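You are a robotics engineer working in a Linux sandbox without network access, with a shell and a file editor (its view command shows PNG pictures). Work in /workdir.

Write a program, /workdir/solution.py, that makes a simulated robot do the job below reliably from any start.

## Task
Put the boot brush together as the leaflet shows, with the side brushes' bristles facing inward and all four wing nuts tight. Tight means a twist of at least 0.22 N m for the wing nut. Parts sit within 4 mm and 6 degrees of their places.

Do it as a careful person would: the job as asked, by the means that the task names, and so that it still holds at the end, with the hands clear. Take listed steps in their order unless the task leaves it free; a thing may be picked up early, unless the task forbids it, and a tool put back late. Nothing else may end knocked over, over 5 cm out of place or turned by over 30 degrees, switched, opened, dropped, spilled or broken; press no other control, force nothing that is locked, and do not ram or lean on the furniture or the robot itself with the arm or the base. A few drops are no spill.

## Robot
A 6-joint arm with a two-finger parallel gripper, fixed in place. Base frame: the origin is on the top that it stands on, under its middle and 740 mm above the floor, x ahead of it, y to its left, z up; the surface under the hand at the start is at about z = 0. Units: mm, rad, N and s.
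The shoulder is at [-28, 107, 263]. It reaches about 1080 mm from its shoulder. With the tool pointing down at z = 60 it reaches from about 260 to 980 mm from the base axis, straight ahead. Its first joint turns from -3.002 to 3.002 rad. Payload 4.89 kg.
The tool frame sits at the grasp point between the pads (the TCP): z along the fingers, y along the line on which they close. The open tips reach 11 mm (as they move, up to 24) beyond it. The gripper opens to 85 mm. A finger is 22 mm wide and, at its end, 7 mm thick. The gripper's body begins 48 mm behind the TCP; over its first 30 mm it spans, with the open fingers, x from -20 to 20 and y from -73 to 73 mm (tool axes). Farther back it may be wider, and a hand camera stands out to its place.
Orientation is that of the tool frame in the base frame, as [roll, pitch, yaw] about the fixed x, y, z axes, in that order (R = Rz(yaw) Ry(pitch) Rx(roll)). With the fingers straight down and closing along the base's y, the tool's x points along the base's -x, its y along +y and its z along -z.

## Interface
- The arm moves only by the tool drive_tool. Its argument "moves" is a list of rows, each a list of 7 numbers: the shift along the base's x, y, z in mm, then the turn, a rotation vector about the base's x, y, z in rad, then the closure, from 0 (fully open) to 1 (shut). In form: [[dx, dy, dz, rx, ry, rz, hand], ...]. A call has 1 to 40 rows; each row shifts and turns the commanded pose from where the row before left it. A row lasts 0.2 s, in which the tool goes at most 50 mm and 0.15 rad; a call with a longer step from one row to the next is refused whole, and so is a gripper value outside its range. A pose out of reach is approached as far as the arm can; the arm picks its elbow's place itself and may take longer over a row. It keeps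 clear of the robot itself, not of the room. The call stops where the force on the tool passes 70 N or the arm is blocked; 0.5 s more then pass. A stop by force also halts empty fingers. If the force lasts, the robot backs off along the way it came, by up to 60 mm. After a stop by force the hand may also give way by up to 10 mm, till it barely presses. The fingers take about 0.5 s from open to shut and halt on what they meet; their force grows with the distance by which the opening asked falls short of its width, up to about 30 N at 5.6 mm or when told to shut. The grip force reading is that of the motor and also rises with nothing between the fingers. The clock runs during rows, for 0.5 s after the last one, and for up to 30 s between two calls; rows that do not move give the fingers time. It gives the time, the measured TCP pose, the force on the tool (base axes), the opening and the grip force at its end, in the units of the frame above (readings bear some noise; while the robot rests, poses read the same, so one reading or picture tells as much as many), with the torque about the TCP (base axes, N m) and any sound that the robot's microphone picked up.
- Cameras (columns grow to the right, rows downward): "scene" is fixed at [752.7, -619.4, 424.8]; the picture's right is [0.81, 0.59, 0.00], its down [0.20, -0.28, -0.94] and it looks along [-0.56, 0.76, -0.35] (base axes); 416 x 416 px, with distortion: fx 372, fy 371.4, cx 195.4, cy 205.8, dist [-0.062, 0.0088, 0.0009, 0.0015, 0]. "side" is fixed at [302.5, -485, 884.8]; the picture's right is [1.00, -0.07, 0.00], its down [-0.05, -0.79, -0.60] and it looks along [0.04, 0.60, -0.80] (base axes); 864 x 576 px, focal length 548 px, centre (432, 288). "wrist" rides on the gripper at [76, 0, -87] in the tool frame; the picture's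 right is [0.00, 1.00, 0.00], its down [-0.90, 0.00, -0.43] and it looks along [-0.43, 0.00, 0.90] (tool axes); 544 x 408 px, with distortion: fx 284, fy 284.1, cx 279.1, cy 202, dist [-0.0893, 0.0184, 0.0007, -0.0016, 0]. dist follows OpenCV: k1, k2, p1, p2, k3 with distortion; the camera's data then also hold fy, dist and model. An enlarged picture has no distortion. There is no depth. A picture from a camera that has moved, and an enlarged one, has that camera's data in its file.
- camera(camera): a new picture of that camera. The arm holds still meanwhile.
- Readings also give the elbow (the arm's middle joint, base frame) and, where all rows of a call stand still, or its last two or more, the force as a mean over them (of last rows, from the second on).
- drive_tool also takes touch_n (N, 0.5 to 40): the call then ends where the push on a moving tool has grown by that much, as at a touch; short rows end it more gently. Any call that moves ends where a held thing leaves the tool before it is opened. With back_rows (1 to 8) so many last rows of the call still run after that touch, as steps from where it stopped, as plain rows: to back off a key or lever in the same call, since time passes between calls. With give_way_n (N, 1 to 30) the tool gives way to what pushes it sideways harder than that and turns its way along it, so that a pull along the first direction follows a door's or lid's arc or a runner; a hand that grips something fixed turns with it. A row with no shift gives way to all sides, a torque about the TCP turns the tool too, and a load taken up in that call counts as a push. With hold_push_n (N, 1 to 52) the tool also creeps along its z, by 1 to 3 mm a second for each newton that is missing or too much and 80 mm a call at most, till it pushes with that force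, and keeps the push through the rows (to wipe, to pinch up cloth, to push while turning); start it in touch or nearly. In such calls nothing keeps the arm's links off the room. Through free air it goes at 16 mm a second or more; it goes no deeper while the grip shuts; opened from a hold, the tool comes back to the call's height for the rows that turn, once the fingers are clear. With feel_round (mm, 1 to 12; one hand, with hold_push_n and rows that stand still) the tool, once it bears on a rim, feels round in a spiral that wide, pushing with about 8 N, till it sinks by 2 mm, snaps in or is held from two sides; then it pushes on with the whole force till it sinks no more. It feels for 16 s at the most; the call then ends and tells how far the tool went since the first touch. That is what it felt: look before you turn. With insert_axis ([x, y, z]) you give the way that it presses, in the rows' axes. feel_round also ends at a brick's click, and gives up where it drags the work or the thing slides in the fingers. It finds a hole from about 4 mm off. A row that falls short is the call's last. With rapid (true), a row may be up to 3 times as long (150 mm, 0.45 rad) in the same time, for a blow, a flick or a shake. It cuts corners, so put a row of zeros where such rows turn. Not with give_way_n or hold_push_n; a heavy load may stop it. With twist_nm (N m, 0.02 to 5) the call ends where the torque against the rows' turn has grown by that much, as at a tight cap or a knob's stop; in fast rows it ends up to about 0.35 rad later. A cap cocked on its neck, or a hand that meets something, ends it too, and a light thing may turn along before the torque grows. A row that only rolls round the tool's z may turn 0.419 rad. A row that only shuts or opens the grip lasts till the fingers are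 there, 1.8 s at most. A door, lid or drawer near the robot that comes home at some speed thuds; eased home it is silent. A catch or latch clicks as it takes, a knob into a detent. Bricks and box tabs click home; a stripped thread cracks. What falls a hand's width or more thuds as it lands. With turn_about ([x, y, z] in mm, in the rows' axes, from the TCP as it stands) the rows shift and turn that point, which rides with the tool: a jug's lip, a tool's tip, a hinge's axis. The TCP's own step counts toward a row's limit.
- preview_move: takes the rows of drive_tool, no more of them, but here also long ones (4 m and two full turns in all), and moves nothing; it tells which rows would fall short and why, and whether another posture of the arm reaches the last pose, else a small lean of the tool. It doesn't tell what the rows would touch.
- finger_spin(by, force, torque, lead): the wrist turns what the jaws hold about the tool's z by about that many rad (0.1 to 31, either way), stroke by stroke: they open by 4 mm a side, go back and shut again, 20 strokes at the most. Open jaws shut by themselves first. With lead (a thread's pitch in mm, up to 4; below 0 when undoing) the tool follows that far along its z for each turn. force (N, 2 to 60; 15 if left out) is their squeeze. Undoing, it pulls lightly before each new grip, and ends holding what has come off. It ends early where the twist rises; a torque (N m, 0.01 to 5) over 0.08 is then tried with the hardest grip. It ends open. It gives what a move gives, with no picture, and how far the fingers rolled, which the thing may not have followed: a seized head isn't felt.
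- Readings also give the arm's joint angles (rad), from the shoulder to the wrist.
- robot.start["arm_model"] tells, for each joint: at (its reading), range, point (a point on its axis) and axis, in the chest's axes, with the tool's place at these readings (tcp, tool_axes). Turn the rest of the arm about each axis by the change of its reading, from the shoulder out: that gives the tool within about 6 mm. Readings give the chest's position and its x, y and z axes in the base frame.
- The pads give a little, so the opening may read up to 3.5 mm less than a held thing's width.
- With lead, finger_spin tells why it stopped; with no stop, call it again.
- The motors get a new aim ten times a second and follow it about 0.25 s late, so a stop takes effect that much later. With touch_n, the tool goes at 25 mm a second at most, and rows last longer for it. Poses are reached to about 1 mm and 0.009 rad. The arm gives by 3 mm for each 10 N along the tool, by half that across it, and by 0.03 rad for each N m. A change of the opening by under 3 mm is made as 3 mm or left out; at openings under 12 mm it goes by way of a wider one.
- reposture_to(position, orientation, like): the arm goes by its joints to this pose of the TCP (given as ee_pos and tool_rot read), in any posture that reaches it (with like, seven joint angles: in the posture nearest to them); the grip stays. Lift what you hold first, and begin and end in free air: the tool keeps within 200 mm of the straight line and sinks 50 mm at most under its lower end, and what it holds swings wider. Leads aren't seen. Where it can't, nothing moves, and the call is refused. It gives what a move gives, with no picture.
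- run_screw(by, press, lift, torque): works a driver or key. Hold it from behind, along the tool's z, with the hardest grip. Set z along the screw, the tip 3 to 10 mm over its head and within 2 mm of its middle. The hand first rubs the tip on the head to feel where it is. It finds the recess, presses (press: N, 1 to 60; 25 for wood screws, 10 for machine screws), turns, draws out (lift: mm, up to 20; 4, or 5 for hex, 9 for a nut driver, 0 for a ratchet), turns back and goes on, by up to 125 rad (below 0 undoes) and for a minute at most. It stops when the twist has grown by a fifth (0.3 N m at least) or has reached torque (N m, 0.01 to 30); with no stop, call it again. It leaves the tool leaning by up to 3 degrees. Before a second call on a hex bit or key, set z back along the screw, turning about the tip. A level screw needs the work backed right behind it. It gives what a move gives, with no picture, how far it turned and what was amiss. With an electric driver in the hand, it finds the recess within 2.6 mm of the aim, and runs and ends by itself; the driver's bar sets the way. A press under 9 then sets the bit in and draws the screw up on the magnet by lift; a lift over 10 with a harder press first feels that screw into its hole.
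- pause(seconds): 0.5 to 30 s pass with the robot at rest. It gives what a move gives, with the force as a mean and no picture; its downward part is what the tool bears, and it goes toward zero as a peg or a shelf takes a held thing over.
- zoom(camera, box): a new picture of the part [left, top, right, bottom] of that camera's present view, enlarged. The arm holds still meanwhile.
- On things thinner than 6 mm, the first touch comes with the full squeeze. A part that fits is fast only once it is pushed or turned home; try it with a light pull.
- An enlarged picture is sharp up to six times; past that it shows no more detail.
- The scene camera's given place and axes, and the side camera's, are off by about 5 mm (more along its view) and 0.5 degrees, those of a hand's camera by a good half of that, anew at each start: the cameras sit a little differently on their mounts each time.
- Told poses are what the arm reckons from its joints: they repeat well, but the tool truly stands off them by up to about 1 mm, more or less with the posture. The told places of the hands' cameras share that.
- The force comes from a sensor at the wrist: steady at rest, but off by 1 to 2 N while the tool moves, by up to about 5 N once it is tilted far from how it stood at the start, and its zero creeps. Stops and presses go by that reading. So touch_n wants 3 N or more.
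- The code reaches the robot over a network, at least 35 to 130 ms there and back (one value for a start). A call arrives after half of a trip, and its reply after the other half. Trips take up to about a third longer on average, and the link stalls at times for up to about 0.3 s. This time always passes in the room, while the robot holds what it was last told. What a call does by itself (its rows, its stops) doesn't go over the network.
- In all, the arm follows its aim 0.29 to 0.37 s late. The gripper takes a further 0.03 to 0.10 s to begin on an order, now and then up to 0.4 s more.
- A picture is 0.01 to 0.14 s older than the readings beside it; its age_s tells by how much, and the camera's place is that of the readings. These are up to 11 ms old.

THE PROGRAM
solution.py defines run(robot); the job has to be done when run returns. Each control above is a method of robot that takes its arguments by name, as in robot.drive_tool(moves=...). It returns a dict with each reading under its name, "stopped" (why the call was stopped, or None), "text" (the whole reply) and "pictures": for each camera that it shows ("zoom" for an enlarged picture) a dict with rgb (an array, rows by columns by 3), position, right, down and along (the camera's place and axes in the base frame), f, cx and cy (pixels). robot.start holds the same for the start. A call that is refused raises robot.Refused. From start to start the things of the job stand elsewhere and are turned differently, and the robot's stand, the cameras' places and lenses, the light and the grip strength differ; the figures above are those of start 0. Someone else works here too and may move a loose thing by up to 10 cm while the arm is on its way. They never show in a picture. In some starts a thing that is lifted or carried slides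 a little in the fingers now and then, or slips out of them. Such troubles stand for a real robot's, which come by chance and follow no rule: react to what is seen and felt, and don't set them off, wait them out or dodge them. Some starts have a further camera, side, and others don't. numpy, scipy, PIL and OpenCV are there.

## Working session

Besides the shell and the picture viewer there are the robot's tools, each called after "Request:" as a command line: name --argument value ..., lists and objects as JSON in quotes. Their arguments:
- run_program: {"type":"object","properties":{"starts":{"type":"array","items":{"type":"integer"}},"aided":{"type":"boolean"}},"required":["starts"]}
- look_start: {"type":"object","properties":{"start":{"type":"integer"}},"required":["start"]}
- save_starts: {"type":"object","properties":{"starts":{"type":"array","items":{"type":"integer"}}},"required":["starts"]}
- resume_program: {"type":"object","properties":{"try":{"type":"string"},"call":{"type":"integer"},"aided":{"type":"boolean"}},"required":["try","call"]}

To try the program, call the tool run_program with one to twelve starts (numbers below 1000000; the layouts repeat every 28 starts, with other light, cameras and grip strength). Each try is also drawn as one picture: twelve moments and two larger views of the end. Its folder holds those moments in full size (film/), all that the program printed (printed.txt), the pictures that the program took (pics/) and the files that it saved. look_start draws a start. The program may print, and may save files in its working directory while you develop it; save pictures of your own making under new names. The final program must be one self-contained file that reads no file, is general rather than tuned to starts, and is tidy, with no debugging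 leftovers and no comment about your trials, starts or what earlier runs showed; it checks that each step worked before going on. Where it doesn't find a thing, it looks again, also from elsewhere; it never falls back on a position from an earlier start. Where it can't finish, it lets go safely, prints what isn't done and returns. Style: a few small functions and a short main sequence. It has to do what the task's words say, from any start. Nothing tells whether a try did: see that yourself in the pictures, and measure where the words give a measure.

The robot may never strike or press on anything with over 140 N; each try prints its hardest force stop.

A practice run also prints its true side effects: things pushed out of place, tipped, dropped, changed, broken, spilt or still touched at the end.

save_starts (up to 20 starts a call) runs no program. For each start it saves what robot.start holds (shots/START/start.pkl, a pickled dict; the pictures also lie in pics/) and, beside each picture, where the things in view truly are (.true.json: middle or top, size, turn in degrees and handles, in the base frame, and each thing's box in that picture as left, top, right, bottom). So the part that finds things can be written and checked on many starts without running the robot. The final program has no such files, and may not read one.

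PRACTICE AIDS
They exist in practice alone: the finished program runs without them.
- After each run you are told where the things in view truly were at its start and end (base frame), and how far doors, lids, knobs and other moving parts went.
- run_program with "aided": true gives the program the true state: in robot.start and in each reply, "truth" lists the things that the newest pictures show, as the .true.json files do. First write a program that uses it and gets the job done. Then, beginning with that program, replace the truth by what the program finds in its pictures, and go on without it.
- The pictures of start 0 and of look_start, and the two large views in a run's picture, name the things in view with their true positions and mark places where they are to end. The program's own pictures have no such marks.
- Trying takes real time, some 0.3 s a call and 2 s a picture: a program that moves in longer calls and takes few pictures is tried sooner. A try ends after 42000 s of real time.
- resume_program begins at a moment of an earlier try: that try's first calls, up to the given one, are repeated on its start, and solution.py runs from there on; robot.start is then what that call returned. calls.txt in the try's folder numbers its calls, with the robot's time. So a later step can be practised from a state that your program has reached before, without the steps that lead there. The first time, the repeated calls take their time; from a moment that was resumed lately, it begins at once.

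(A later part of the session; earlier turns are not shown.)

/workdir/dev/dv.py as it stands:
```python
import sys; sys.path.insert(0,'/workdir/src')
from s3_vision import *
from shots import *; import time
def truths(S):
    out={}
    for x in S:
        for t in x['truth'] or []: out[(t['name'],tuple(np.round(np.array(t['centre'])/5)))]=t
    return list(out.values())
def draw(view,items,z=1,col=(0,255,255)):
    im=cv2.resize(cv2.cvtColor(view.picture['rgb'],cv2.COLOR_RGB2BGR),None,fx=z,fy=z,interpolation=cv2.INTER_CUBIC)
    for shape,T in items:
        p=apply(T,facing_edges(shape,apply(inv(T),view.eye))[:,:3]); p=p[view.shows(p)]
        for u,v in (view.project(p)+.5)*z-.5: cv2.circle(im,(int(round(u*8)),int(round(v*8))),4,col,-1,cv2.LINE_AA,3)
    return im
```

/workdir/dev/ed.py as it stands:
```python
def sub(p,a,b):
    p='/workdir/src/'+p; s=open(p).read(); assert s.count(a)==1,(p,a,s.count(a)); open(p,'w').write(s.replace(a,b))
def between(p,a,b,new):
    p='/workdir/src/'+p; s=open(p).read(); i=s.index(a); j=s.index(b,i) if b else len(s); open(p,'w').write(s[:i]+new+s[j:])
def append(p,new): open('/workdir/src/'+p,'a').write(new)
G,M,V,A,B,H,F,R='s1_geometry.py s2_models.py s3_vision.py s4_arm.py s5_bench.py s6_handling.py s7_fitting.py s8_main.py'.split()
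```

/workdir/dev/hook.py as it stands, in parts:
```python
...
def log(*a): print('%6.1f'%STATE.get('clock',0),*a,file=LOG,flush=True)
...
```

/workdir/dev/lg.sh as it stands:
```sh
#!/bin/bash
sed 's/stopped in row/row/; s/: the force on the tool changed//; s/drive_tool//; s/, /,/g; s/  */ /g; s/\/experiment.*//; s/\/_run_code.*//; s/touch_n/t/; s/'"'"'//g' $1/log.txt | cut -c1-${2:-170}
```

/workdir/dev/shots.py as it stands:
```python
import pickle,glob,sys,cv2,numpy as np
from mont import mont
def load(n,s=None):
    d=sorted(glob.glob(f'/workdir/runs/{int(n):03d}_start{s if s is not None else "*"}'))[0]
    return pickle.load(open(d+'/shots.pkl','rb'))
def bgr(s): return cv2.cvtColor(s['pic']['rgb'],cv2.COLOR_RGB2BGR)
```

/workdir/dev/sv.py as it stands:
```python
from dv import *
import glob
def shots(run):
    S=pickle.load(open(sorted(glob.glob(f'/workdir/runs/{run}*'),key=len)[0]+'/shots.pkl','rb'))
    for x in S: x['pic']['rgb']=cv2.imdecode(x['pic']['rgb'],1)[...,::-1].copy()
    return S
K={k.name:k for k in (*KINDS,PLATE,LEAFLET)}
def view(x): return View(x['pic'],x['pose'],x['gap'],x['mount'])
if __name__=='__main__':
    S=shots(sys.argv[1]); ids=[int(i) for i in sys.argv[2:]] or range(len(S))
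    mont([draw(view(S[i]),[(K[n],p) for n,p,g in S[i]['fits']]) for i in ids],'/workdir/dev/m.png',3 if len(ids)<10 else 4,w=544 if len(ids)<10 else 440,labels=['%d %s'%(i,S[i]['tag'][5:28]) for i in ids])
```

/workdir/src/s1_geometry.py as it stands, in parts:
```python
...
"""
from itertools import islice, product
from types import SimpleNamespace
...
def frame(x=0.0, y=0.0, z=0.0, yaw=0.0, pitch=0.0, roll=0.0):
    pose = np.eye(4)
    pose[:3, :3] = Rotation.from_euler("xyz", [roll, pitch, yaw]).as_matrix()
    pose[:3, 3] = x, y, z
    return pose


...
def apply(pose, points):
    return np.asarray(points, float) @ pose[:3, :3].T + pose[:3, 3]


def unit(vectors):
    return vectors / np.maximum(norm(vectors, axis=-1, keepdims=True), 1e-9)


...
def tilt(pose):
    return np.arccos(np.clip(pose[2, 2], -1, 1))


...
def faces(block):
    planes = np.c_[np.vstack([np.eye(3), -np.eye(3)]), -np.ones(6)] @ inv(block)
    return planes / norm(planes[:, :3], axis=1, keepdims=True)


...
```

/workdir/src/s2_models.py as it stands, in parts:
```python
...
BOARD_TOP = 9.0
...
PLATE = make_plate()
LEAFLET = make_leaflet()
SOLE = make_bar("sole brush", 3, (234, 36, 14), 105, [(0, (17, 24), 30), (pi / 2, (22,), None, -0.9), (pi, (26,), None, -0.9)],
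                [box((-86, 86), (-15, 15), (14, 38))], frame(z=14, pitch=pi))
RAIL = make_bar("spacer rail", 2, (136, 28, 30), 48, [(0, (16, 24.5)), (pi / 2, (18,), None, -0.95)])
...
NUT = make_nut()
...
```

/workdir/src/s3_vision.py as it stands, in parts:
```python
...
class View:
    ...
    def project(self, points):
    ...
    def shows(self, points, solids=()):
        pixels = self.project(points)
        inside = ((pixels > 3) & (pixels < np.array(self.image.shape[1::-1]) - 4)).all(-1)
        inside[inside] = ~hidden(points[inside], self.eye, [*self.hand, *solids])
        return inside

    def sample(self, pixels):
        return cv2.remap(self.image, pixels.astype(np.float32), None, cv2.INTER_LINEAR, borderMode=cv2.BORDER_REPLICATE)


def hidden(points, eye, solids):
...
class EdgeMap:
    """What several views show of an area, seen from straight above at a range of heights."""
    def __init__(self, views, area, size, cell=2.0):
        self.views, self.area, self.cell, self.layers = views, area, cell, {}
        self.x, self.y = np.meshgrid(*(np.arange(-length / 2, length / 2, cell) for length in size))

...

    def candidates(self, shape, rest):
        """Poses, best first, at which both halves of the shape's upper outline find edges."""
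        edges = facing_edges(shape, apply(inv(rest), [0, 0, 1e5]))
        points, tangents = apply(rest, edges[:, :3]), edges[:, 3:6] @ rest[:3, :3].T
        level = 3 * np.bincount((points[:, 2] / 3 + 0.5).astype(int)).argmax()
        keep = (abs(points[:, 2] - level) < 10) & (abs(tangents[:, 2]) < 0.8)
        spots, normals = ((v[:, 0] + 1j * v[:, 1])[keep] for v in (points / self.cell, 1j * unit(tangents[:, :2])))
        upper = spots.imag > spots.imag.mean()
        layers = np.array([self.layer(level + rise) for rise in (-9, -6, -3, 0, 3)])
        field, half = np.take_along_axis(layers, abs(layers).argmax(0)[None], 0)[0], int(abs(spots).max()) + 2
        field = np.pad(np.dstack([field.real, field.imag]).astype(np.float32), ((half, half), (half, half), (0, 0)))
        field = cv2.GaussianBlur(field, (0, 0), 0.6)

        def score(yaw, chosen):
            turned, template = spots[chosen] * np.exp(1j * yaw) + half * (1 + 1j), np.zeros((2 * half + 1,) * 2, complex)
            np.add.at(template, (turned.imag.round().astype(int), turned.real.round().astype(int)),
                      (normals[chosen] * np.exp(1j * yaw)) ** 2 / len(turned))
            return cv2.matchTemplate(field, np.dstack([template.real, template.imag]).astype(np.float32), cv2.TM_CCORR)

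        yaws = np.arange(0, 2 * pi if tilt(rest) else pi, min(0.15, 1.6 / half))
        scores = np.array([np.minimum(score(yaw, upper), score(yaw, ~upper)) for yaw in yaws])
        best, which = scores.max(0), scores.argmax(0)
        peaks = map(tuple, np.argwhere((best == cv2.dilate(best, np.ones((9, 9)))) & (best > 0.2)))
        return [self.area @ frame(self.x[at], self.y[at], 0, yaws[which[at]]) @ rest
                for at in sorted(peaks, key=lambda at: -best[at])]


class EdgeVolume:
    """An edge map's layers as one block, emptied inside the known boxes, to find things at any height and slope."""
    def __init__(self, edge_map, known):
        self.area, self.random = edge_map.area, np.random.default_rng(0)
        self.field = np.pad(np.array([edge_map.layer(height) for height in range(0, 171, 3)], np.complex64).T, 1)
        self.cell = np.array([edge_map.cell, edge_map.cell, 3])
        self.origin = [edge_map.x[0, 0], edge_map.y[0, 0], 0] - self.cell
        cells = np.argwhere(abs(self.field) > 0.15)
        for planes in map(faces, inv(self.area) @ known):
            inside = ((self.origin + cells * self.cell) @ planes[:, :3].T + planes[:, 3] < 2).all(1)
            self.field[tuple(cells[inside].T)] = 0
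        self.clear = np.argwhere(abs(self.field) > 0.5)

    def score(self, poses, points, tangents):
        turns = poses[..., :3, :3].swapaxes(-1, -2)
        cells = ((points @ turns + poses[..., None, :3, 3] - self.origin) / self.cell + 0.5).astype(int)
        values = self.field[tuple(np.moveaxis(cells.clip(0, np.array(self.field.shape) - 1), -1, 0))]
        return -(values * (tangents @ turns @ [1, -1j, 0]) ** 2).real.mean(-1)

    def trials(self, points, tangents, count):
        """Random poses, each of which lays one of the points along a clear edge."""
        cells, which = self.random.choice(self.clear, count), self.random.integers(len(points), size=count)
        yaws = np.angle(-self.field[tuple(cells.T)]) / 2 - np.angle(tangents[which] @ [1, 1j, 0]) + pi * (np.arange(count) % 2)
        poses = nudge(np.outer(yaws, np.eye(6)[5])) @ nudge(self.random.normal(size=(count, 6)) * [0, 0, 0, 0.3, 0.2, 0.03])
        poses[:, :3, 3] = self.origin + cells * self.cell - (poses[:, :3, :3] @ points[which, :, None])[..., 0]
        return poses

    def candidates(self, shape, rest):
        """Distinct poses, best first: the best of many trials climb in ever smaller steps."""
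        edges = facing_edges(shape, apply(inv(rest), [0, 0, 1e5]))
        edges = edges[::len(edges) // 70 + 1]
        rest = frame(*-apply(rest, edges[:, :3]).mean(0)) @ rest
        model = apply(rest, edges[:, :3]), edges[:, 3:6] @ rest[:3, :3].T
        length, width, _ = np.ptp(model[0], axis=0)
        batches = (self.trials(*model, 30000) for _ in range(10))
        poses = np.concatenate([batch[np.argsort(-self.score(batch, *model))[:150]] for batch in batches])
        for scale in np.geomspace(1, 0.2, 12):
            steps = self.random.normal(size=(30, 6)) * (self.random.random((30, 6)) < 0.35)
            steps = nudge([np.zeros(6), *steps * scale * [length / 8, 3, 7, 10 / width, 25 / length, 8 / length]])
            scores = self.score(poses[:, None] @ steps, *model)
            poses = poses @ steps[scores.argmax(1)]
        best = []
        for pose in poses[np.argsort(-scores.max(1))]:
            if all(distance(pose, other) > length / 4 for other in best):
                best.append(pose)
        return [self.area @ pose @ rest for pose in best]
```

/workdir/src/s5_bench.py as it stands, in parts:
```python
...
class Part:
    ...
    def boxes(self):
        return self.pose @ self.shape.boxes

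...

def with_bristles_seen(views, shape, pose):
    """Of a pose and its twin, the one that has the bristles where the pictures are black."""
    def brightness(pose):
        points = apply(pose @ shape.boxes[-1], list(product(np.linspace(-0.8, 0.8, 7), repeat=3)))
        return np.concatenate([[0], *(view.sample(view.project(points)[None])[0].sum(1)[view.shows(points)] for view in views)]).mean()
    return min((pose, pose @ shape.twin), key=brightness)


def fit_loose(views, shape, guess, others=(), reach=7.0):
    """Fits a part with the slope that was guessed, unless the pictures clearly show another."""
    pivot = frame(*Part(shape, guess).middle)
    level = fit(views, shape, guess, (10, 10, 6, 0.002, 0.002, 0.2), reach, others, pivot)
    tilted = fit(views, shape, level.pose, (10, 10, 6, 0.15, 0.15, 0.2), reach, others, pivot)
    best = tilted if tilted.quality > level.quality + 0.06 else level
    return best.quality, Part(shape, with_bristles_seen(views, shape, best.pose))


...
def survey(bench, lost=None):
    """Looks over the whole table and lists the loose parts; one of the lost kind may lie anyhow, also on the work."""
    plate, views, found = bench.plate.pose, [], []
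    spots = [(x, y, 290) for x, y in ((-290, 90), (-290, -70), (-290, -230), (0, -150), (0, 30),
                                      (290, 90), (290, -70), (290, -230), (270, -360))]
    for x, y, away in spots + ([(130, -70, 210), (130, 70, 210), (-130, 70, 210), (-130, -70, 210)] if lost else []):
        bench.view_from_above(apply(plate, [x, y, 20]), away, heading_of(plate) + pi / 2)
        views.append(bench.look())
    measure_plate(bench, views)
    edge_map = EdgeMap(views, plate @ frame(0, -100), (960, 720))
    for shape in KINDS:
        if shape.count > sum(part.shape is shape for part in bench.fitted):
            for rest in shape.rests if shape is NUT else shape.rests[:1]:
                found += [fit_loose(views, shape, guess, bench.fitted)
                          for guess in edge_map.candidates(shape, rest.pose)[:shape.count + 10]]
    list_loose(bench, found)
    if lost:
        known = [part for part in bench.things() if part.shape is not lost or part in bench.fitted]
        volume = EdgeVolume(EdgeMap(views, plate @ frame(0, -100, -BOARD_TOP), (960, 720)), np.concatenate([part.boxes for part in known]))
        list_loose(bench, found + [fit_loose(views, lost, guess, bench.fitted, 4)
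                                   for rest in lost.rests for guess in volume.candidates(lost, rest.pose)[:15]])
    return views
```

Request:
run_program --starts '[8,17,22,12,7,26,15,1]'

```text
start 8: the program ran to its end; ended at 592 s after 340 calls; force stops 0; side effects: none; picture: runs/018_start8/film.png
truly, at the start (base frame, mm): mud scraper bar middle [456.0, -25.0, 29.0], turned -45.0 degrees; sole brush middle [224.0, 125.0, 28.0], turned -45.0 degrees; sole brush middle [41.0, 288.0, 28.0], turned -45.0 degrees; sole brush middle [386.0, -151.0, 26.0], turned 48.0 degrees; spacer rail middle [216.0, 385.0, 24.0], turned -45.0 degrees; side brush middle [159.0, 442.0, 32.0], turned -45.0 degrees; top bar middle [103.0, 499.0, 15.0], turned -45.0 degrees; spacer rail middle [479.0, 109.0, 24.0], turned 129.0 degrees; side brush middle [597.0, 92.0, 32.0], turned 131.0 degrees; top bar middle [544.0, -15.0, 15.0], turned -150.0 degrees; wing nut middle [32.0, 430.0, 18.0], turned -18.0 degrees; wing nut middle [-68.0, 296.0, 9.0], turned 79.0 degrees; wing nut middle [100.0, 350.0, 18.0], turned -178.0 degrees; wing nut middle [163.0, 310.0, 18.0], turned -51.0 degrees
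truly, at the end (base frame, mm): mud scraper bar middle [456.0, -25.0, 29.0], turned -45.0 degrees; sole brush middle [224.0, 125.0, 28.0], turned -45.0 degrees; sole brush middle [41.0, 288.0, 28.0], turned -45.0 degrees; sole brush middle [386.0, -151.0, 26.0], turned 48.0 degrees; spacer rail middle [216.0, 385.0, 24.0], turned -45.0 degrees; side brush middle [159.0, 442.0, 32.0], turned -45.0 degrees; top bar middle [103.0, 499.0, 15.0], turned -45.0 degrees; spacer rail middle [479.0, 109.0, 24.0], turned 129.0 degrees; side brush middle [597.0, 92.0, 32.0], turned 131.0 degrees; top bar middle [544.0, -15.0, 15.0], turned -150.0 degrees; wing nut middle [32.0, 430.0, 18.0], turned -18.0 degrees; wing nut middle [-68.0, 296.0, 9.0], turned 79.0 degrees; wing nut middle [100.0, 350.0, 18.0], turned -178.0 degrees; wing nut middle [163.0, 310.0, 18.0], turned -51.0 degrees; boot brush plate middle [329.0, 230.0, 67.0], turned -45.0 degrees; blue work board middle [301.0, 202.0, 5.0], turned -45.0 degrees
Setback: the sole brush is no longer where it was
Setback: the sole brush is no longer where it was
Setback: the sole brush is no longer where it was
Setback: the sole brush is no longer where it was
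Setback: the sole brush is no longer where it was
Setback: the sole brush is no longer where it was
Setback: the sole brush is no longer where it was
Not done; still to be fitted: sole brush, sole brush, sole brush, spacer rail, spacer rail, side brush, side brush, top bar, top bar, wing nut, wing nut, wing nut, wing nut, mud scraper bar.
real 2142 s, cpu 664 s, sim 592 s, 107 pictures

start 17: the program did not end by itself; ended at 148 s after 91 calls; force stops 0; side effects: none; picture: runs/018_start17/film.png
truly, at the start (base frame, mm): mud scraper bar middle [607.0, -200.0, 29.0], turned 116.0 degrees; sole brush middle [366.0, -16.0, 28.0], turned -45.0 degrees; sole brush middle [182.0, 147.0, 28.0], turned -45.0 degrees; sole brush middle [443.0, -270.0, 24.0], turned 89.0 degrees; spacer rail middle [357.0, 244.0, 24.0], turned -45.0 degrees; side brush middle [300.0, 301.0, 32.0], turned -45.0 degrees; top bar middle [244.0, 357.0, 15.0], turned -45.0 degrees; spacer rail middle [626.0, -25.0, 24.0], turned -45.0 degrees; side brush middle [683.0, -82.0, 32.0], turned 135.0 degrees; top bar middle [739.0, -138.0, 15.0], turned -45.0 degrees; wing nut middle [160.0, 293.0, 18.0], turned -16.0 degrees; wing nut middle [84.0, 168.0, 9.0], turned 169.0 degrees; wing nut middle [224.0, 248.0, 18.0], turned -52.0 degrees; wing nut middle [285.0, 147.0, 18.0], turned -106.0 degrees; boot brush leaflet middle [654.0, 235.0, 133.0], turned -44.0 degrees; boot brush plate middle [470.0, 88.0, 67.0], turned -45.0 degrees
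truly, at the end (base frame, mm): mud scraper bar middle [607.0, -200.0, 29.0], turned 116.0 degrees; sole brush middle [366.0, -16.0, 28.0], turned -45.0 degrees; sole brush middle [182.0, 147.0, 28.0], turned -45.0 degrees; sole brush middle [443.0, -270.0, 24.0], turned 89.0 degrees; spacer rail middle [357.0, 244.0, 24.0], turned -45.0 degrees; side brush middle [300.0, 301.0, 32.0], turned -45.0 degrees; top bar middle [244.0, 357.0, 15.0], turned -45.0 degrees; spacer rail middle [626.0, -25.0, 24.0], turned -45.0 degrees; side brush middle [683.0, -82.0, 32.0], turned 135.0 degrees; top bar middle [739.0, -138.0, 15.0], turned -45.0 degrees; wing nut middle [160.0, 293.0, 18.0], turned -16.0 degrees; wing nut middle [84.0, 168.0, 9.0], turned 169.0 degrees; wing nut middle [224.0, 248.0, 18.0], turned -52.0 degrees; wing nut middle [285.0, 147.0, 18.0], turned -106.0 degrees; boot brush plate middle [470.0, 88.0, 67.0], turned -45.0 degrees; blue work board middle [442.0, 60.0, 5.0], turned -45.0 degrees
Setback: the sole brush is no longer where it was

start 22: the program did not end by itself; ended at 134 s after 91 calls; force stops 0; side effects: none; picture: runs/018_start22/film.png
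truly, at the start (base frame, mm): mud scraper bar middle [471.0, -34.0, 29.0], turned 144.0 degrees; sole brush middle [260.0, 90.0, 28.0], turned -45.0 degrees; sole brush middle [76.0, 253.0, 28.0], turned -45.0 degrees; sole brush middle [393.0, -173.0, 25.0], turned -170.0 degrees; spacer rail middle [236.0, 341.0, 24.0], turned 147.0 degrees; side brush middle [194.0, 407.0, 32.0], turned -45.0 degrees; top bar middle [138.0, 463.0, 15.0], turned -45.0 degrees; spacer rail middle [520.0, 81.0, 24.0], turned -45.0 degrees; side brush middle [576.0, 24.0, 32.0], turned 135.0 degrees; top bar middle [633.0, -32.0, 15.0], turned -45.0 degrees; wing nut middle [6.0, 258.0, 9.0], turned 128.0 degrees; wing nut middle [-30.0, 358.0, 8.0], turned 29.0 degrees; wing nut middle [41.0, 376.0, 18.0], turned 46.0 degrees; wing nut middle [166.0, 265.0, 19.0], turned 45.0 degrees; boot brush leaflet middle [527.0, 357.0, 133.0], turned -45.0 degrees; boot brush plate middle [364.0, 194.0, 67.0], turned -45.0 degrees
truly, at the end (base frame, mm): mud scraper bar middle [471.0, -34.0, 29.0], turned 144.0 degrees; sole brush middle [260.0, 90.0, 28.0], turned -45.0 degrees; sole brush middle [76.0, 253.0, 28.0], turned -45.0 degrees; sole brush middle [393.0, -173.0, 25.0], turned -170.0 degrees; spacer rail middle [236.0, 341.0, 24.0], turned 147.0 degrees; side brush middle [194.0, 407.0, 32.0], turned -45.0 degrees; top bar middle [138.0, 463.0, 15.0], turned -45.0 degrees; spacer rail middle [520.0, 81.0, 24.0], turned -45.0 degrees; side brush middle [576.0, 24.0, 32.0], turned 135.0 degrees; top bar middle [633.0, -32.0, 15.0], turned -45.0 degrees; wing nut middle [6.0, 258.0, 9.0], turned 128.0 degrees; wing nut middle [-30.0, 358.0, 8.0], turned 29.0 degrees; wing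 nut middle [41.0, 376.0, 18.0], turned 46.0 degrees; wing nut middle [166.0, 265.0, 19.0], turned 45.0 degrees; boot brush plate middle [364.0, 194.0, 67.0], turned -45.0 degrees; blue work board middle [336.0, 166.0, 5.0], turned -45.0 degrees
Setback: the sole brush is no longer where it was

start 12: the program did not end by itself; ended at 133 s after 91 calls; force stops 0; side effects: none; picture: runs/018_start12/film.png
truly, at the start (base frame, mm): mud scraper bar middle [456.0, -25.0, 29.0], turned -45.0 degrees; sole brush middle [224.0, 125.0, 28.0], turned -45.0 degrees; sole brush middle [41.0, 288.0, 28.0], turned -45.0 degrees; sole brush middle [337.0, -137.0, 25.0], turned -128.0 degrees; spacer rail middle [216.0, 385.0, 24.0], turned -45.0 degrees; side brush middle [159.0, 442.0, 32.0], turned -45.0 degrees; top bar middle [103.0, 499.0, 15.0], turned -45.0 degrees; spacer rail middle [484.0, 117.0, 24.0], turned -45.0 degrees; side brush middle [541.0, 60.0, 32.0], turned 135.0 degrees; top bar middle [598.0, 4.0, 15.0], turned -45.0 degrees; wing nut middle [-67.0, 323.0, 9.0], turned 24.0 degrees; wing nut middle [26.0, 387.0, 18.0], turned -113.0 degrees; wing nut middle [92.0, 339.0, 19.0], turned 45.0 degrees; wing nut middle [148.0, 288.0, 18.0], turned 17.0 degrees
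truly, at the end (base frame, mm): mud scraper bar middle [456.0, -25.0, 29.0], turned -45.0 degrees; sole brush middle [224.0, 125.0, 28.0], turned -45.0 degrees; sole brush middle [41.0, 288.0, 28.0], turned -45.0 degrees; sole brush middle [337.0, -137.0, 25.0], turned -128.0 degrees; spacer rail middle [216.0, 385.0, 24.0], turned -45.0 degrees; side brush middle [159.0, 442.0, 32.0], turned -45.0 degrees; top bar middle [103.0, 499.0, 15.0], turned -45.0 degrees; spacer rail middle [484.0, 117.0, 24.0], turned -45.0 degrees; side brush middle [541.0, 60.0, 32.0], turned 135.0 degrees; top bar middle [598.0, 4.0, 15.0], turned -45.0 degrees; wing nut middle [-67.0, 323.0, 9.0], turned 24.0 degrees; wing nut middle [26.0, 387.0, 18.0], turned -113.0 degrees; wing nut middle [92.0, 339.0, 19.0], turned 45.0 degrees; wing nut middle [148.0, 288.0, 18.0], turned 17.0 degrees; boot brush plate middle [329.0, 230.0, 67.0], turned -45.0 degrees; blue work board middle [301.0, 202.0, 5.0], turned -45.0 degrees
Setback: the sole brush is no longer where it was

start 7: the program ran to its end; ended at 866 s after 521 calls; force stops 0; side effects: none; picture: runs/018_start7/film.png
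truly, at the start (base frame, mm): mud scraper bar middle [456.0, -25.0, 29.0], turned -45.0 degrees; sole brush middle [224.0, 125.0, 28.0], turned -45.0 degrees; sole brush middle [41.0, 288.0, 28.0], turned -45.0 degrees; sole brush middle [367.0, -104.0, 26.0], turned 115.0 degrees; spacer rail middle [216.0, 385.0, 24.0], turned -45.0 degrees; side brush middle [159.0, 442.0, 32.0], turned -45.0 degrees; top bar middle [103.0, 499.0, 15.0], turned -45.0 degrees; spacer rail middle [484.0, 117.0, 24.0], turned -45.0 degrees; side brush middle [541.0, 60.0, 32.0], turned 135.0 degrees; top bar middle [598.0, 4.0, 15.0], turned -45.0 degrees; wing nut middle [-1.0, 430.0, 18.0], turned -143.0 degrees; wing nut middle [50.0, 398.0, 18.0], turned 70.0 degrees; wing nut middle [92.0, 339.0, 19.0], turned 45.0 degrees; wing nut middle [153.0, 299.0, 18.0], turned -179.0 degrees; boot brush leaflet middle [559.0, 334.0, 133.0], turned -47.0 degrees; boot brush plate middle [329.0, 230.0, 67.0], turned -45.0 degrees
truly, at the end (base frame, mm): mud scraper bar middle [456.0, -25.0, 29.0], turned -45.0 degrees; sole brush middle [224.0, 125.0, 28.0], turned -45.0 degrees; sole brush middle [41.0, 288.0, 28.0], turned -45.0 degrees; sole brush middle [339.0, 240.0, 36.0], turned -45.0 degrees; spacer rail middle [216.0, 385.0, 24.0], turned -45.0 degrees; side brush middle [159.0, 442.0, 32.0], turned -45.0 degrees; top bar middle [103.0, 499.0, 15.0], turned -45.0 degrees; spacer rail middle [484.0, 117.0, 24.0], turned -45.0 degrees; side brush middle [541.0, 60.0, 32.0], turned 135.0 degrees; top bar middle [598.0, 4.0, 15.0], turned -45.0 degrees; wing nut middle [1.0, 431.0, 17.0], turned -144.0 degrees; wing nut middle [51.0, 401.0, 17.0], turned 70.0 degrees;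 wing nut middle [92.0, 339.0, 19.0], turned 45.0 degrees; wing nut middle [156.0, 299.0, 17.0], turned -180.0 degrees; boot brush plate middle [329.0, 230.0, 67.0], turned -45.0 degrees; blue work board middle [301.0, 202.0, 5.0], turned -45.0 degrees
Setback: the sole brush is no longer where it was
Setback: the sole brush is no longer where it was
Setback: the sole brush is no longer where it was
Setback: the sole brush is no longer where it was
Setback: the sole brush is no longer where it was
Setback: the sole brush is no longer where it was
Setback: the sole brush is no longer where it was
Setback: the sole brush is no longer where it was
Setback: the sole brush is no longer where it was
Setback: the sole brush is no longer where it was
Not done; still to be fitted: sole brush, sole brush, spacer rail, spacer rail, side brush, side brush, top bar, top bar, wing nut, wing nut, wing nut, wing nut, mud scraper bar.
real 2651 s, cpu 981 s, sim 866 s, 157 pictures

start 26: the program ran to its end; ended at 589 s after 340 calls; force stops 0; side effects: none; picture: runs/018_start26/film.png
truly, at the start (base frame, mm): mud scraper bar middle [476.0, -38.0, 29.0], turned -64.0 degrees; sole brush middle [224.0, 125.0, 28.0], turned -45.0 degrees; sole brush middle [41.0, 288.0, 28.0], turned -45.0 degrees; sole brush middle [387.0, -58.0, 28.0], turned -45.0 degrees; spacer rail middle [216.0, 385.0, 24.0], turned -45.0 degrees; side brush middle [143.0, 433.0, 32.0], turned -45.0 degrees; top bar middle [103.0, 498.0, 15.0], turned -45.0 degrees; spacer rail middle [484.0, 117.0, 24.0], turned -45.0 degrees; side brush middle [541.0, 60.0, 32.0], turned 135.0 degrees; top bar middle [598.0, 3.0, 15.0], turned -45.0 degrees; wing nut middle [26.0, 381.0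, 18.0], turned 110.0 degrees; wing nut middle [-52.0, 299.0, 8.0], turned -138.0 degrees; wing nut middle [92.0, 339.0, 19.0], turned 45.0 degrees; wing nut middle [131.0, 300.0, 19.0], turned 45.0 degrees; boot brush leaflet middle [473.0, 418.0, 133.0], turned -44.0 degrees; boot brush plate middle [329.0, 230.0, 67.0], turned -45.0 degrees
truly, at the end (base frame, mm): mud scraper bar middle [476.0, -38.0, 29.0], turned -64.0 degrees; sole brush middle [224.0, 125.0, 28.0], turned -45.0 degrees; sole brush middle [41.0, 288.0, 28.0], turned -45.0 degrees; sole brush middle [387.0, -58.0, 28.0], turned -45.0 degrees; spacer rail middle [216.0, 385.0, 24.0], turned -45.0 degrees; side brush middle [143.0, 433.0, 32.0], turned -45.0 degrees; top bar middle [103.0, 498.0, 15.0], turned -45.0 degrees; spacer rail middle [484.0, 117.0, 24.0], turned -45.0 degrees; side brush middle [541.0, 60.0, 32.0], turned 135.0 degrees; top bar middle [598.0, 3.0, 15.0], turned -45.0 degrees; wing nut middle [26.0, 381.0, 18.0], turned 110.0 degrees; wing nut middle [-52.0, 299.0, 8.0], turned -138.0 degrees; wing nut middle [92.0, 339.0, 19.0], turned 45.0 degrees; wing nut middle [131.0, 300.0, 19.0], turned 45.0 degrees; blue work board middle [301.0, 201.0, 5.0], turned -45.0 degrees; boot brush plate middle [329.0, 230.0, 67.0], turned -45.0 degrees
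Setback: the sole brush is no longer where it was
Setback: the sole brush is no longer where it was
Setback: the sole brush is no longer where it was
Setback: the sole brush is no longer where it was
Setback: the sole brush is no longer where it was
Setback: the sole brush is no longer where it was
Setback: the sole brush is no longer where it was
Not done; still to be fitted: sole brush, sole brush, sole brush, spacer rail, spacer rail, side brush, side brush, top bar, top bar, wing nut, wing nut, wing nut, wing nut, mud scraper bar.
real 1955 s, cpu 659 s, sim 589 s, 107 pictures

start 15: the program ran to its end; ended at 590 s after 340 calls; force stops 0; side effects: none; picture: runs/018_start15/film.png
truly, at the start (base frame, mm): mud scraper bar middle [456.0, -25.0, 29.0], turned -45.0 degrees; sole brush middle [224.0, 125.0, 28.0], turned -45.0 degrees; sole brush middle [41.0, 288.0, 28.0], turned -45.0 degrees; sole brush middle [372.0, -133.0, 26.0], turned -179.0 degrees; spacer rail middle [216.0, 385.0, 24.0], turned -45.0 degrees; side brush middle [159.0, 442.0, 32.0], turned -45.0 degrees; top bar middle [143.0, 553.0, 15.0], turned 119.0 degrees; spacer rail middle [484.0, 117.0, 24.0], turned -45.0 degrees; side brush middle [607.0, 91.0, 32.0], turned 136.0 degrees; top bar middle [598.0, 3.0, 15.0], turned -45.0 degrees; wing nut middle [-5.0, 397.0, 18.0], turned 137.0 degrees; wing nut middle [53.0, 378.0, 19.0], turned 45.0 degrees; wing nut middle [92.0, 339.0, 19.0], turned 45.0 degrees; wing nut middle [129.0, 275.0, 18.0], turned -168.0 degrees; boot brush leaflet middle [491.0, 392.0, 133.0], turned -45.0 degrees; boot brush plate middle [329.0, 230.0, 67.0], turned -45.0 degrees
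truly, at the end (base frame, mm): mud scraper bar middle [456.0, -25.0, 29.0], turned -45.0 degrees; sole brush middle [224.0, 125.0, 28.0], turned -45.0 degrees; sole brush middle [41.0, 288.0, 28.0], turned -45.0 degrees; sole brush middle [372.0, -133.0, 26.0], turned -179.0 degrees; spacer rail middle [216.0, 385.0, 24.0], turned -45.0 degrees; side brush middle [159.0, 442.0, 32.0], turned -45.0 degrees; top bar middle [143.0, 553.0, 15.0], turned 119.0 degrees; spacer rail middle [484.0, 117.0, 24.0], turned -45.0 degrees; side brush middle [607.0, 91.0, 32.0], turned 136.0 degrees; top bar middle [598.0, 3.0, 15.0], turned -45.0 degrees; wing nut middle [-5.0, 397.0, 18.0], turned 137.0 degrees; wing nut middle [53.0, 378.0, 19.0], turned 45.0 degrees; wing nut middle [92.0, 339.0, 19.0], turned 45.0 degrees; wing nut middle [129.0, 275.0, 18.0], turned -168.0 degrees; boot brush plate middle [329.0, 230.0, 67.0], turned -45.0 degrees; blue work board middle [301.0, 201.0, 5.0], turned -45.0 degrees
Setback: the sole brush is no longer where it was
Setback: the sole brush is no longer where it was
Setback: the sole brush is no longer where it was
Setback: the sole brush is no longer where it was
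Setback: the sole brush is no longer where it was
Setback: the sole brush is no longer where it was
Setback: the sole brush is no longer where it was
Not done; still to be fitted: sole brush, sole brush, sole brush, spacer rail, spacer rail, side brush, side brush, top bar, top bar, wing nut, wing nut, wing nut, wing nut, mud scraper bar.
real 2111 s, cpu 671 s, sim 590 s, 107 pictures

start 1: the program ran to its end; ended at 609 s after 340 calls; force stops 0; side effects: none; picture: runs/018_start1/film.png
truly, at the start (base frame, mm): mud scraper bar middle [395.0, -34.0, 29.0], turned -26.0 degrees; sole brush middle [224.0, 125.0, 28.0], turned -45.0 degrees; sole brush middle [41.0, 288.0, 28.0], turned -45.0 degrees; sole brush middle [347.0, -114.0, 23.0], turned -53.0 degrees; spacer rail middle [216.0, 385.0, 24.0], turned -45.0 degrees; side brush middle [163.0, 459.0, 32.0], turned 144.0 degrees; top bar middle [103.0, 498.0, 15.0], turned -45.0 degrees; spacer rail middle [484.0, 117.0, 24.0], turned -45.0 degrees; side brush middle [582.0, 93.0, 32.0], turned 129.0 degrees; top bar middle [665.0, 25.0, 15.0], turned -47.0 degrees; wing nut middle [52.0, 374.0, 18.0], turned 143.0 degrees; wing nut middle [-63.0, 315.0, 8.0], turned -146.0 degrees; wing nut middle [92.0, 339.0, 19.0], turned 45.0 degrees; wing nut middle [131.0, 300.0, 19.0], turned 45.0 degrees; boot brush leaflet middle [494.0, 396.0, 133.0], turned -47.0 degrees; boot brush plate middle [329.0, 230.0, 67.0], turned -45.0 degrees
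truly, at the end (base frame, mm): mud scraper bar middle [395.0, -34.0, 29.0], turned -26.0 degrees; sole brush middle [224.0, 125.0, 28.0], turned -45.0 degrees; sole brush middle [41.0, 288.0, 28.0], turned -45.0 degrees; sole brush middle [347.0, -114.0, 23.0], turned -53.0 degrees; spacer rail middle [216.0, 385.0, 24.0], turned -45.0 degrees; side brush middle [163.0, 459.0, 32.0], turned 144.0 degrees; top bar middle [103.0, 498.0, 15.0], turned -45.0 degrees; spacer rail middle [484.0, 117.0, 24.0], turned -45.0 degrees; side brush middle [582.0, 93.0, 32.0], turned 129.0 degrees; top bar middle [665.0, 25.0, 15.0], turned -47.0 degrees; wing nut middle [52.0, 374.0, 18.0], turned 143.0 degrees; wing nut middle [-63.0, 315.0, 8.0], turned -146.0 degrees; wing nut middle [92.0, 339.0, 19.0], turned 45.0 degrees; wing nut middle [131.0, 300.0, 19.0], turned 45.0 degrees; boot brush plate middle [329.0, 230.0, 67.0], turned -45.0 degrees; blue work board middle [301.0, 201.0, 5.0], turned -45.0 degrees
Setback: the sole brush is no longer where it was
Setback: the sole brush is no longer where it was
Setback: the sole brush is no longer where it was
Setback: the sole brush is no longer where it was
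Setback: the sole brush is no longer where it was
Setback: the sole brush is no longer where it was
Setback: the sole brush is no longer where it was
Not done; still to be fitted: sole brush, sole brush, sole brush, spacer rail, spacer rail, side brush, side brush, top bar, top bar, wing nut, wing nut, wing nut, wing nut, mud scraper bar.
real 2108 s, cpu 664 s, sim 609 s, 107 pictures
```

```bash
cd /workdir; tail -3 runs/018_start17/printed.txt | cut -c1-300; ls runs/018_start17; free -g | head -2; dev/lg.sh runs/018_start8 260 | head -8; cd dev; cat > d2.py <<'E'
from sv import *
S=shots('018_start8'); d=pickle.load(open('/workdir/runs/018_start8/survey6.pkl','rb')) if 0 else None
import glob; f=sorted(glob.glob('/workdir/runs/018_start8/survey*.pkl'),key=lambda f:int(f.split('survey')[1][:-4]))[0]; d=pickle.load(open(f,'rb'))
ids=[i for i,x in enumerate(S) if 'inspect' in x['tag']][:2]; print(ids)
views=[view(S[i]) for i in ids]
for n,p in d['loose']:
    if n=='sole brush':
        q,part=fit_loose(views,SOLE,p,(),4); print(p[:3,3],q,part.pose[:3,3],tilt(part.pose),part.bottom)
E
python3 d2.py
```

```text
Setback: the sole brush is no longer where it was
calls.txt
film
film.png
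log.txt
pics
printed.txt
solution.py
survey6.pkl
               total        used        free      shared  buff/cache   available
Mem:               3           0           3           0           0           3
 27.8 fit plate [1,2,3,4,5] q 0.81 d [ 0.13 -2.47 -0. -0.01 0.01 0.15] [calibrate,get_bearings]
 54.9 fit plate [6,7,8,9,10,11,12,13,14] q 0.77 d [-0.06 0.04 0.09 -0. 0. 0.06] [measure_plate,survey]
 54.9 fit plate [6,7,8,9,10,11,12,13,14] q 0.77 d [-0.06 0.04 0.09 -0. 0. 0.06] [measure_plate,survey]
 54.9 fit plate [6,7,8,9,10,11,12,13,14] q 0.77 d [-0.06 0.04 0.09 -0. 0. 0.06] [measure_plate,survey]
 54.9 SURVEY shots 6 cpu 42 side(288,92,-0.6|86|0) mud (270,-90,-0.5|0|0) spac(-190,30,-0.1|89|0) side(-271,30,0.3|-90|0) spac(192,21,-0.5|83|0) sole(310,-229,-10.7|92|3) top (-350,30,-0.2|90|0) top (325,-21,-0.6|165|0) sole(0,-148,-0.3|0|0) sole(-245,-162,0.0
 90.8 SETBACK the sole brush is no longer where it was inspect/inspect/take/fit_bar/do_step/<lambda>/persist/assemb
 100.5 #51 {t: 20} -> [307.7,153.4,189.4] F [-0.4,0.7,-0.6] M [-0.09,-0.05,0.04] gap 85.1 free_hand/do_step/<lambda>/persist/assemble
 101.4 #52 {t: 20} -> [307.7,153.4,189.2] F [-0.6,0.7,-0.7] M [-0.09,-0.08,0.04] gap 85.1 free_hand/do_step/<lambda>/persist/assemble
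[15, 16]Traceback (most recent call last):
  File "/workdir/dev/d2.py", line 8, in <module>
    q,part=fit_loose(views,SOLE,p,(),4); print(p[:3,3],q,part.pose[:3,3],tilt(part.pose),part.bottom)
           ^^^^^^^^^
NameError: name 'fit_loose' is not defined
```

```bash
cd /workdir/dev; head -12 dv.py; sed -i '1a from s8_main import *' d2.py; python3 d2.py
```

```text
import sys; sys.path.insert(0,'/workdir/src')
from s3_vision import *
from shots import *; import time
def truths(S):
    out={}
    for x in S:
        for t in x['truth'] or []: out[(t['name'],tuple(np.round(np.array(t['centre'])/5)))]=t
    return list(out.values())
def draw(view,items,z=1,col=(0,255,255)):
    im=cv2.resize(cv2.cvtColor(view.picture['rgb'],cv2.COLOR_RGB2BGR),None,fx=z,fy=z,interpolation=cv2.INTER_CUBIC)
    for shape,T in items:
        p=apply(T,facing_edges(shape,apply(inv(T),view.eye))[:,:3]); p=p[view.shows(p)]
[15, 16]
[ 386.80009998 -150.71413244    6.09958402] 0.9305058540669394 [ 387.69320868 -151.70939842    6.57691551] 0.06889125375368994 -1.2430563162136385
[223.98652988 125.22777787   8.79875988] 0.8783159073981137 [224.25236063 124.98040942  22.89198871] 3.1409618482941517 -15.162985677717703
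[ 41.11152433 288.60281895   9.04700212] 0.8184707678634268 [ 40.87773561 287.89957744   8.9213441 ] 0.00036816880688422474 8.879635657341613
```

```bash
cd /workdir/dev; sed -i 's/from s3_vision import \*/from s8_main import */' dv.py; python3 - <<'E'
from ed import *
between(B,'def with_bristles_seen','def fit_loose','''def with_bristles_seen(views, shape, pose):
    """Of a pose and its twin, the one that has the bristles where the pictures are black."""
    def blackness(pose):
        points = apply(pose @ shape.boxes[-1], list(product(np.linspace(-0.8, 0.8, 7), repeat=3)))
        body, votes = [faces(pose @ shape.boxes[0])], [[0.3]]
        for view in views:
            black = view.sample(view.project(points)[None])[0].mean(1) < 0.5 * np.median(view.image[::8, ::8])
            votes.append(np.where(hidden(points, view.eye, body), 0.3, black)[view.shows(points)])
        return np.concatenate(votes).mean() - (Part(shape, pose).bottom < -6)
    return max((pose, pose @ shape.twin), key=blackness)


''')
between(V,'        self.field = np.pad(np.array([edge_map.layer','    def score','''        self.cell = np.array([edge_map.cell, edge_map.cell, 3])
        self.origin = [edge_map.x[0, 0], edge_map.y[0, 0], 0] - self.cell
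        self.field = np.zeros((*np.add(edge_map.x.T.shape, 2), 59), np.complex64)
        for level in range(1, 58):
            layer = self.field[..., level]
            layer[1:-1, 1:-1] = edge_map.directions(3 * level - 3).T
            cells = np.argwhere(abs(layer) > 0.15)
            points = apply(self.area, self.origin + np.insert(cells, 2, level, 1) * self.cell)
            for planes in map(faces, known):
                layer[tuple(cells[(points @ planes[:, :3].T + planes[:, 3] < 2).all(1)].T)] = 0
        self.clear = np.argwhere(abs(self.field) > 0.5)

''')
between(V,'        self.views, self.area, self.cell, self.layers','    def candidates','''        self.views, self.area, self.cell, self.layer = views, area, cell, cache(self.directions)
        self.x, self.y = np.meshgrid(*(np.arange(-length / 2, length / 2, cell) for length in size))

    def directions(self, height):
        """Edge directions at this height, as doubled angles in complex numbers."""
        grid = apply(self.area, np.dstack([self.x, self.y, 0 * self.x + height]))
        total, weights = np.zeros(self.x.shape, np.complex64), np.zeros(self.x.shape, np.float32)
        for view in self.views:
            coarse = grid[::4, ::4]
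            shown = view.shows(coarse.reshape(-1, 3)).reshape(coarse.shape[:2]).astype(np.uint8)
            left, top, width, depth = 4 * np.array(cv2.boundingRect(shown))
            window = np.s_[top:top + depth, left:left + width]
            if min(width, depth) > 8:
                steep = (cv2.erode(shown, None) * unit(view.eye - coarse)[..., 2] ** 6).astype(np.float32)
                weight = cv2.resize(steep, self.x.shape[::-1])[window]
                down, right = np.gradient(np.log(view.sample(view.project(grid[window])) + 25), axis=(0, 1))
                doubled = ((right + 1j * down) ** 2).sum(2)
                total[window] += weight * doubled / (abs(doubled) + 0.05 ** 2)
                weights[window] += weight
        return total / (weights + 0.03)

''')
sub(G,'from itertools','from functools import cache\nfrom itertools')
sub(V,'''(self.trials(*model, 30000) for _ in range(10))
        poses = np.concatenate([batch[np.argsort(-self.score(batch, *model))[:150]] for batch in batches])''','''(self.trials(*model, 4000) for _ in range(60))
        poses = np.concatenate([batch[np.argsort(-self.score(batch, *model))[:20]] for batch in batches])''')
sub(V,'scores = self.score(poses[:, None] @ steps, *model)','scores = np.array([self.score(poses @ step, *model) for step in steps]).T')
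sub(B,"EdgeMap(views, plate @ frame(0, -100, -BOARD_TOP), (960, 720))","EdgeMap(views, plate @ frame(0, -100, -BOARD_TOP), (960, 720), 2.5)")
E
cat > d2.py <<'E'
from sv import *
import glob,resource
def load(run,k=0):
    S=shots(run); f=sorted(glob.glob(f'/workdir/runs/{run}/survey*.pkl'),key=lambda f:int(f.split('survey')[1][:-4]))[k]; d=pickle.load(open(f,'rb')); n=int(f.split('survey')[1][:-4])
    return S,d,n
def blk(views,shape,pose):
        points = apply(pose @ shape.boxes[-1], list(product(np.linspace(-0.8, 0.8, 7), repeat=3)))
        body, votes = [faces(pose @ shape.boxes[0])], [[0.3]]
        for view in views:
            black = view.sample(view.project(points)[None])[0].mean(1) < 0.5 * np.median(view.image[::8, ::8])
            votes.append(np.where(hidden(points, view.eye, body), 0.3, black)[view.shows(points)])
        return np.concatenate(votes).mean().round(2)
if __name__=='__main__':
  for run in ('018_start8','018_start7','018_start26','018_start15','018_start1'):
    S,d,n=load(run); views=[view(x) for x in S[n:n+9]]
    print(run,[(m[:4],float(blk(views,K[m],p)),float(blk(views,K[m],p@K[m].twin))) for m,p in d['loose'] if 'brush' in m])
    views=[view(x) for x in S[n+9:n+11]]; print('   ',[(m[:4],float(blk(views,K[m],p)),float(blk(views,K[m],p@K[m].twin))) for m,p in d['loose'] if 'sole' in m])
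  S,d,n=load('018_start8',1); views=[view(x) for x in S[n:n+13]]
  t=time.time(); vol=EdgeVolume(EdgeMap(views,d['plate']@frame(0,-100,-9),(960,720),2.5),np.concatenate([d['plate']@PLATE.boxes,d['leaflet']@LEAFLET.boxes])); print(time.time()-t,len(vol.clear))
  for sh in (SOLE,RAIL,NUT):
    t=time.time(); res=[(k,i,*fit_loose(views,sh,g,(),4)) for k,r in enumerate(sh.rests) for i,g in enumerate(vol.candidates(sh,r.pose)[:15])]
    print(sh.name,'%.0fs'%(time.time()-t),[(k,i,round(float(q),2),apply(inv(d['plate']),p.middle).round().tolist()) for k,i,q,p in sorted(res,key=lambda r:-r[2])[:8]])
  print(resource.getrusage(0).ru_maxrss/1e3)
E
python3 d2.py
```

```text
018_start8 [('side', 0.68, 0.06), ('side', 0.73, 0.15), ('sole', 0.75, 0.29), ('sole', 0.8, 0.3), ('sole', 0.47, 0.3)]
    [('sole', 0.3, 0.04), ('sole', 0.75, 0.3), ('sole', 0.62, 0.3)]
018_start7 [('side', 0.59, 0.13), ('side', 0.87, 0.18), ('sole', 0.52, 0.3), ('sole', 0.55, 0.3), ('sole', 0.72, 0.3)]
    [('sole', 0.68, 0.3), ('sole', 0.56, 0.3), ('sole', 0.78, 0.3)]
018_start26 [('side', 0.59, 0.13), ('side', 0.87, 0.18), ('sole', 0.48, 0.29), ('sole', 0.64, 0.3), ('sole', 0.76, 0.3)]
    [('sole', 0.76, 0.3), ('sole', 0.7, 0.3), ('sole', 0.79, 0.3)]
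018_start15 [('side', 0.55, 0.13), ('side', 0.78, 0.16), ('sole', 0.74, 0.3), ('sole', 0.61, 0.3), ('sole', 0.71, 0.3)]
    [('sole', 0.8, 0.3), ('sole', 0.3, 0.43), ('sole', 0.88, 0.3)]
018_start1 [('side', 0.71, 0.05), ('side', 0.62, 0.06), ('sole', 0.83, 0.3), ('sole', 0.68, 0.3), ('sole', 0.72, 0.28)]
    [('sole', 0.82, 0.3), ('sole', 0.72, 0.3), ('sole', 0.94, 0.28)]
7.432499885559082 1410307
sole brush 17s [(0, 8, 0.83, [425.0, 72.0, 72.0]), (2, 2, 0.79, [310.0, -229.0, 13.0]), (0, 2, 0.78, [310.0, -229.0, 12.0]), (2, 1, 0.78, [-245.0, -162.0, 17.0]), (0, 0, 0.77, [-0.0, -148.0, 16.0]), (0, 1, 0.76, [-245.0, -162.0, 16.0]), (2, 0, 0.76, [-0.0, -148.0, 16.0]), (0, 3, 0.75, [348.0, 98.0, 116.0])]
spacer rail 10s [(0, 0, 0.86, [-190.0, 30.0, 15.0]), (0, 1, 0.85, [192.0, 21.0, 15.0]), (0, 4, 0.75, [-350.0, 30.0, -3.0]), (0, 13, 0.71, [347.0, 35.0, 127.0]), (0, 5, 0.7, [325.0, -21.0, -3.0]), (0, 3, 0.69, [300.0, 91.0, 29.0]), (0, 2, 0.67, [-283.0, 30.0, 29.0]), (0, 8, 0.63, [156.0, -379.0, 72.0])]
wing nut 26s [(1, 1, 0.7, [-173.0, -59.0, 9.0]), (2, 1, 0.7, [-173.0, -59.0, 9.0]), (2, 5, 0.69, [-328.0, -235.0, -0.0]), (3, 3, 0.68, [-173.0, -60.0, 9.0]), (3, 1, 0.67, [-246.0, -78.0, 9.0]), (1, 4, 0.67, [-327.0, -235.0, 0.0]), (2, 0, 0.66, [-246.0, -78.0, 9.0]), (3, 6, 0.66, [-328.0, -235.0, -1.0])]
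375.12
```

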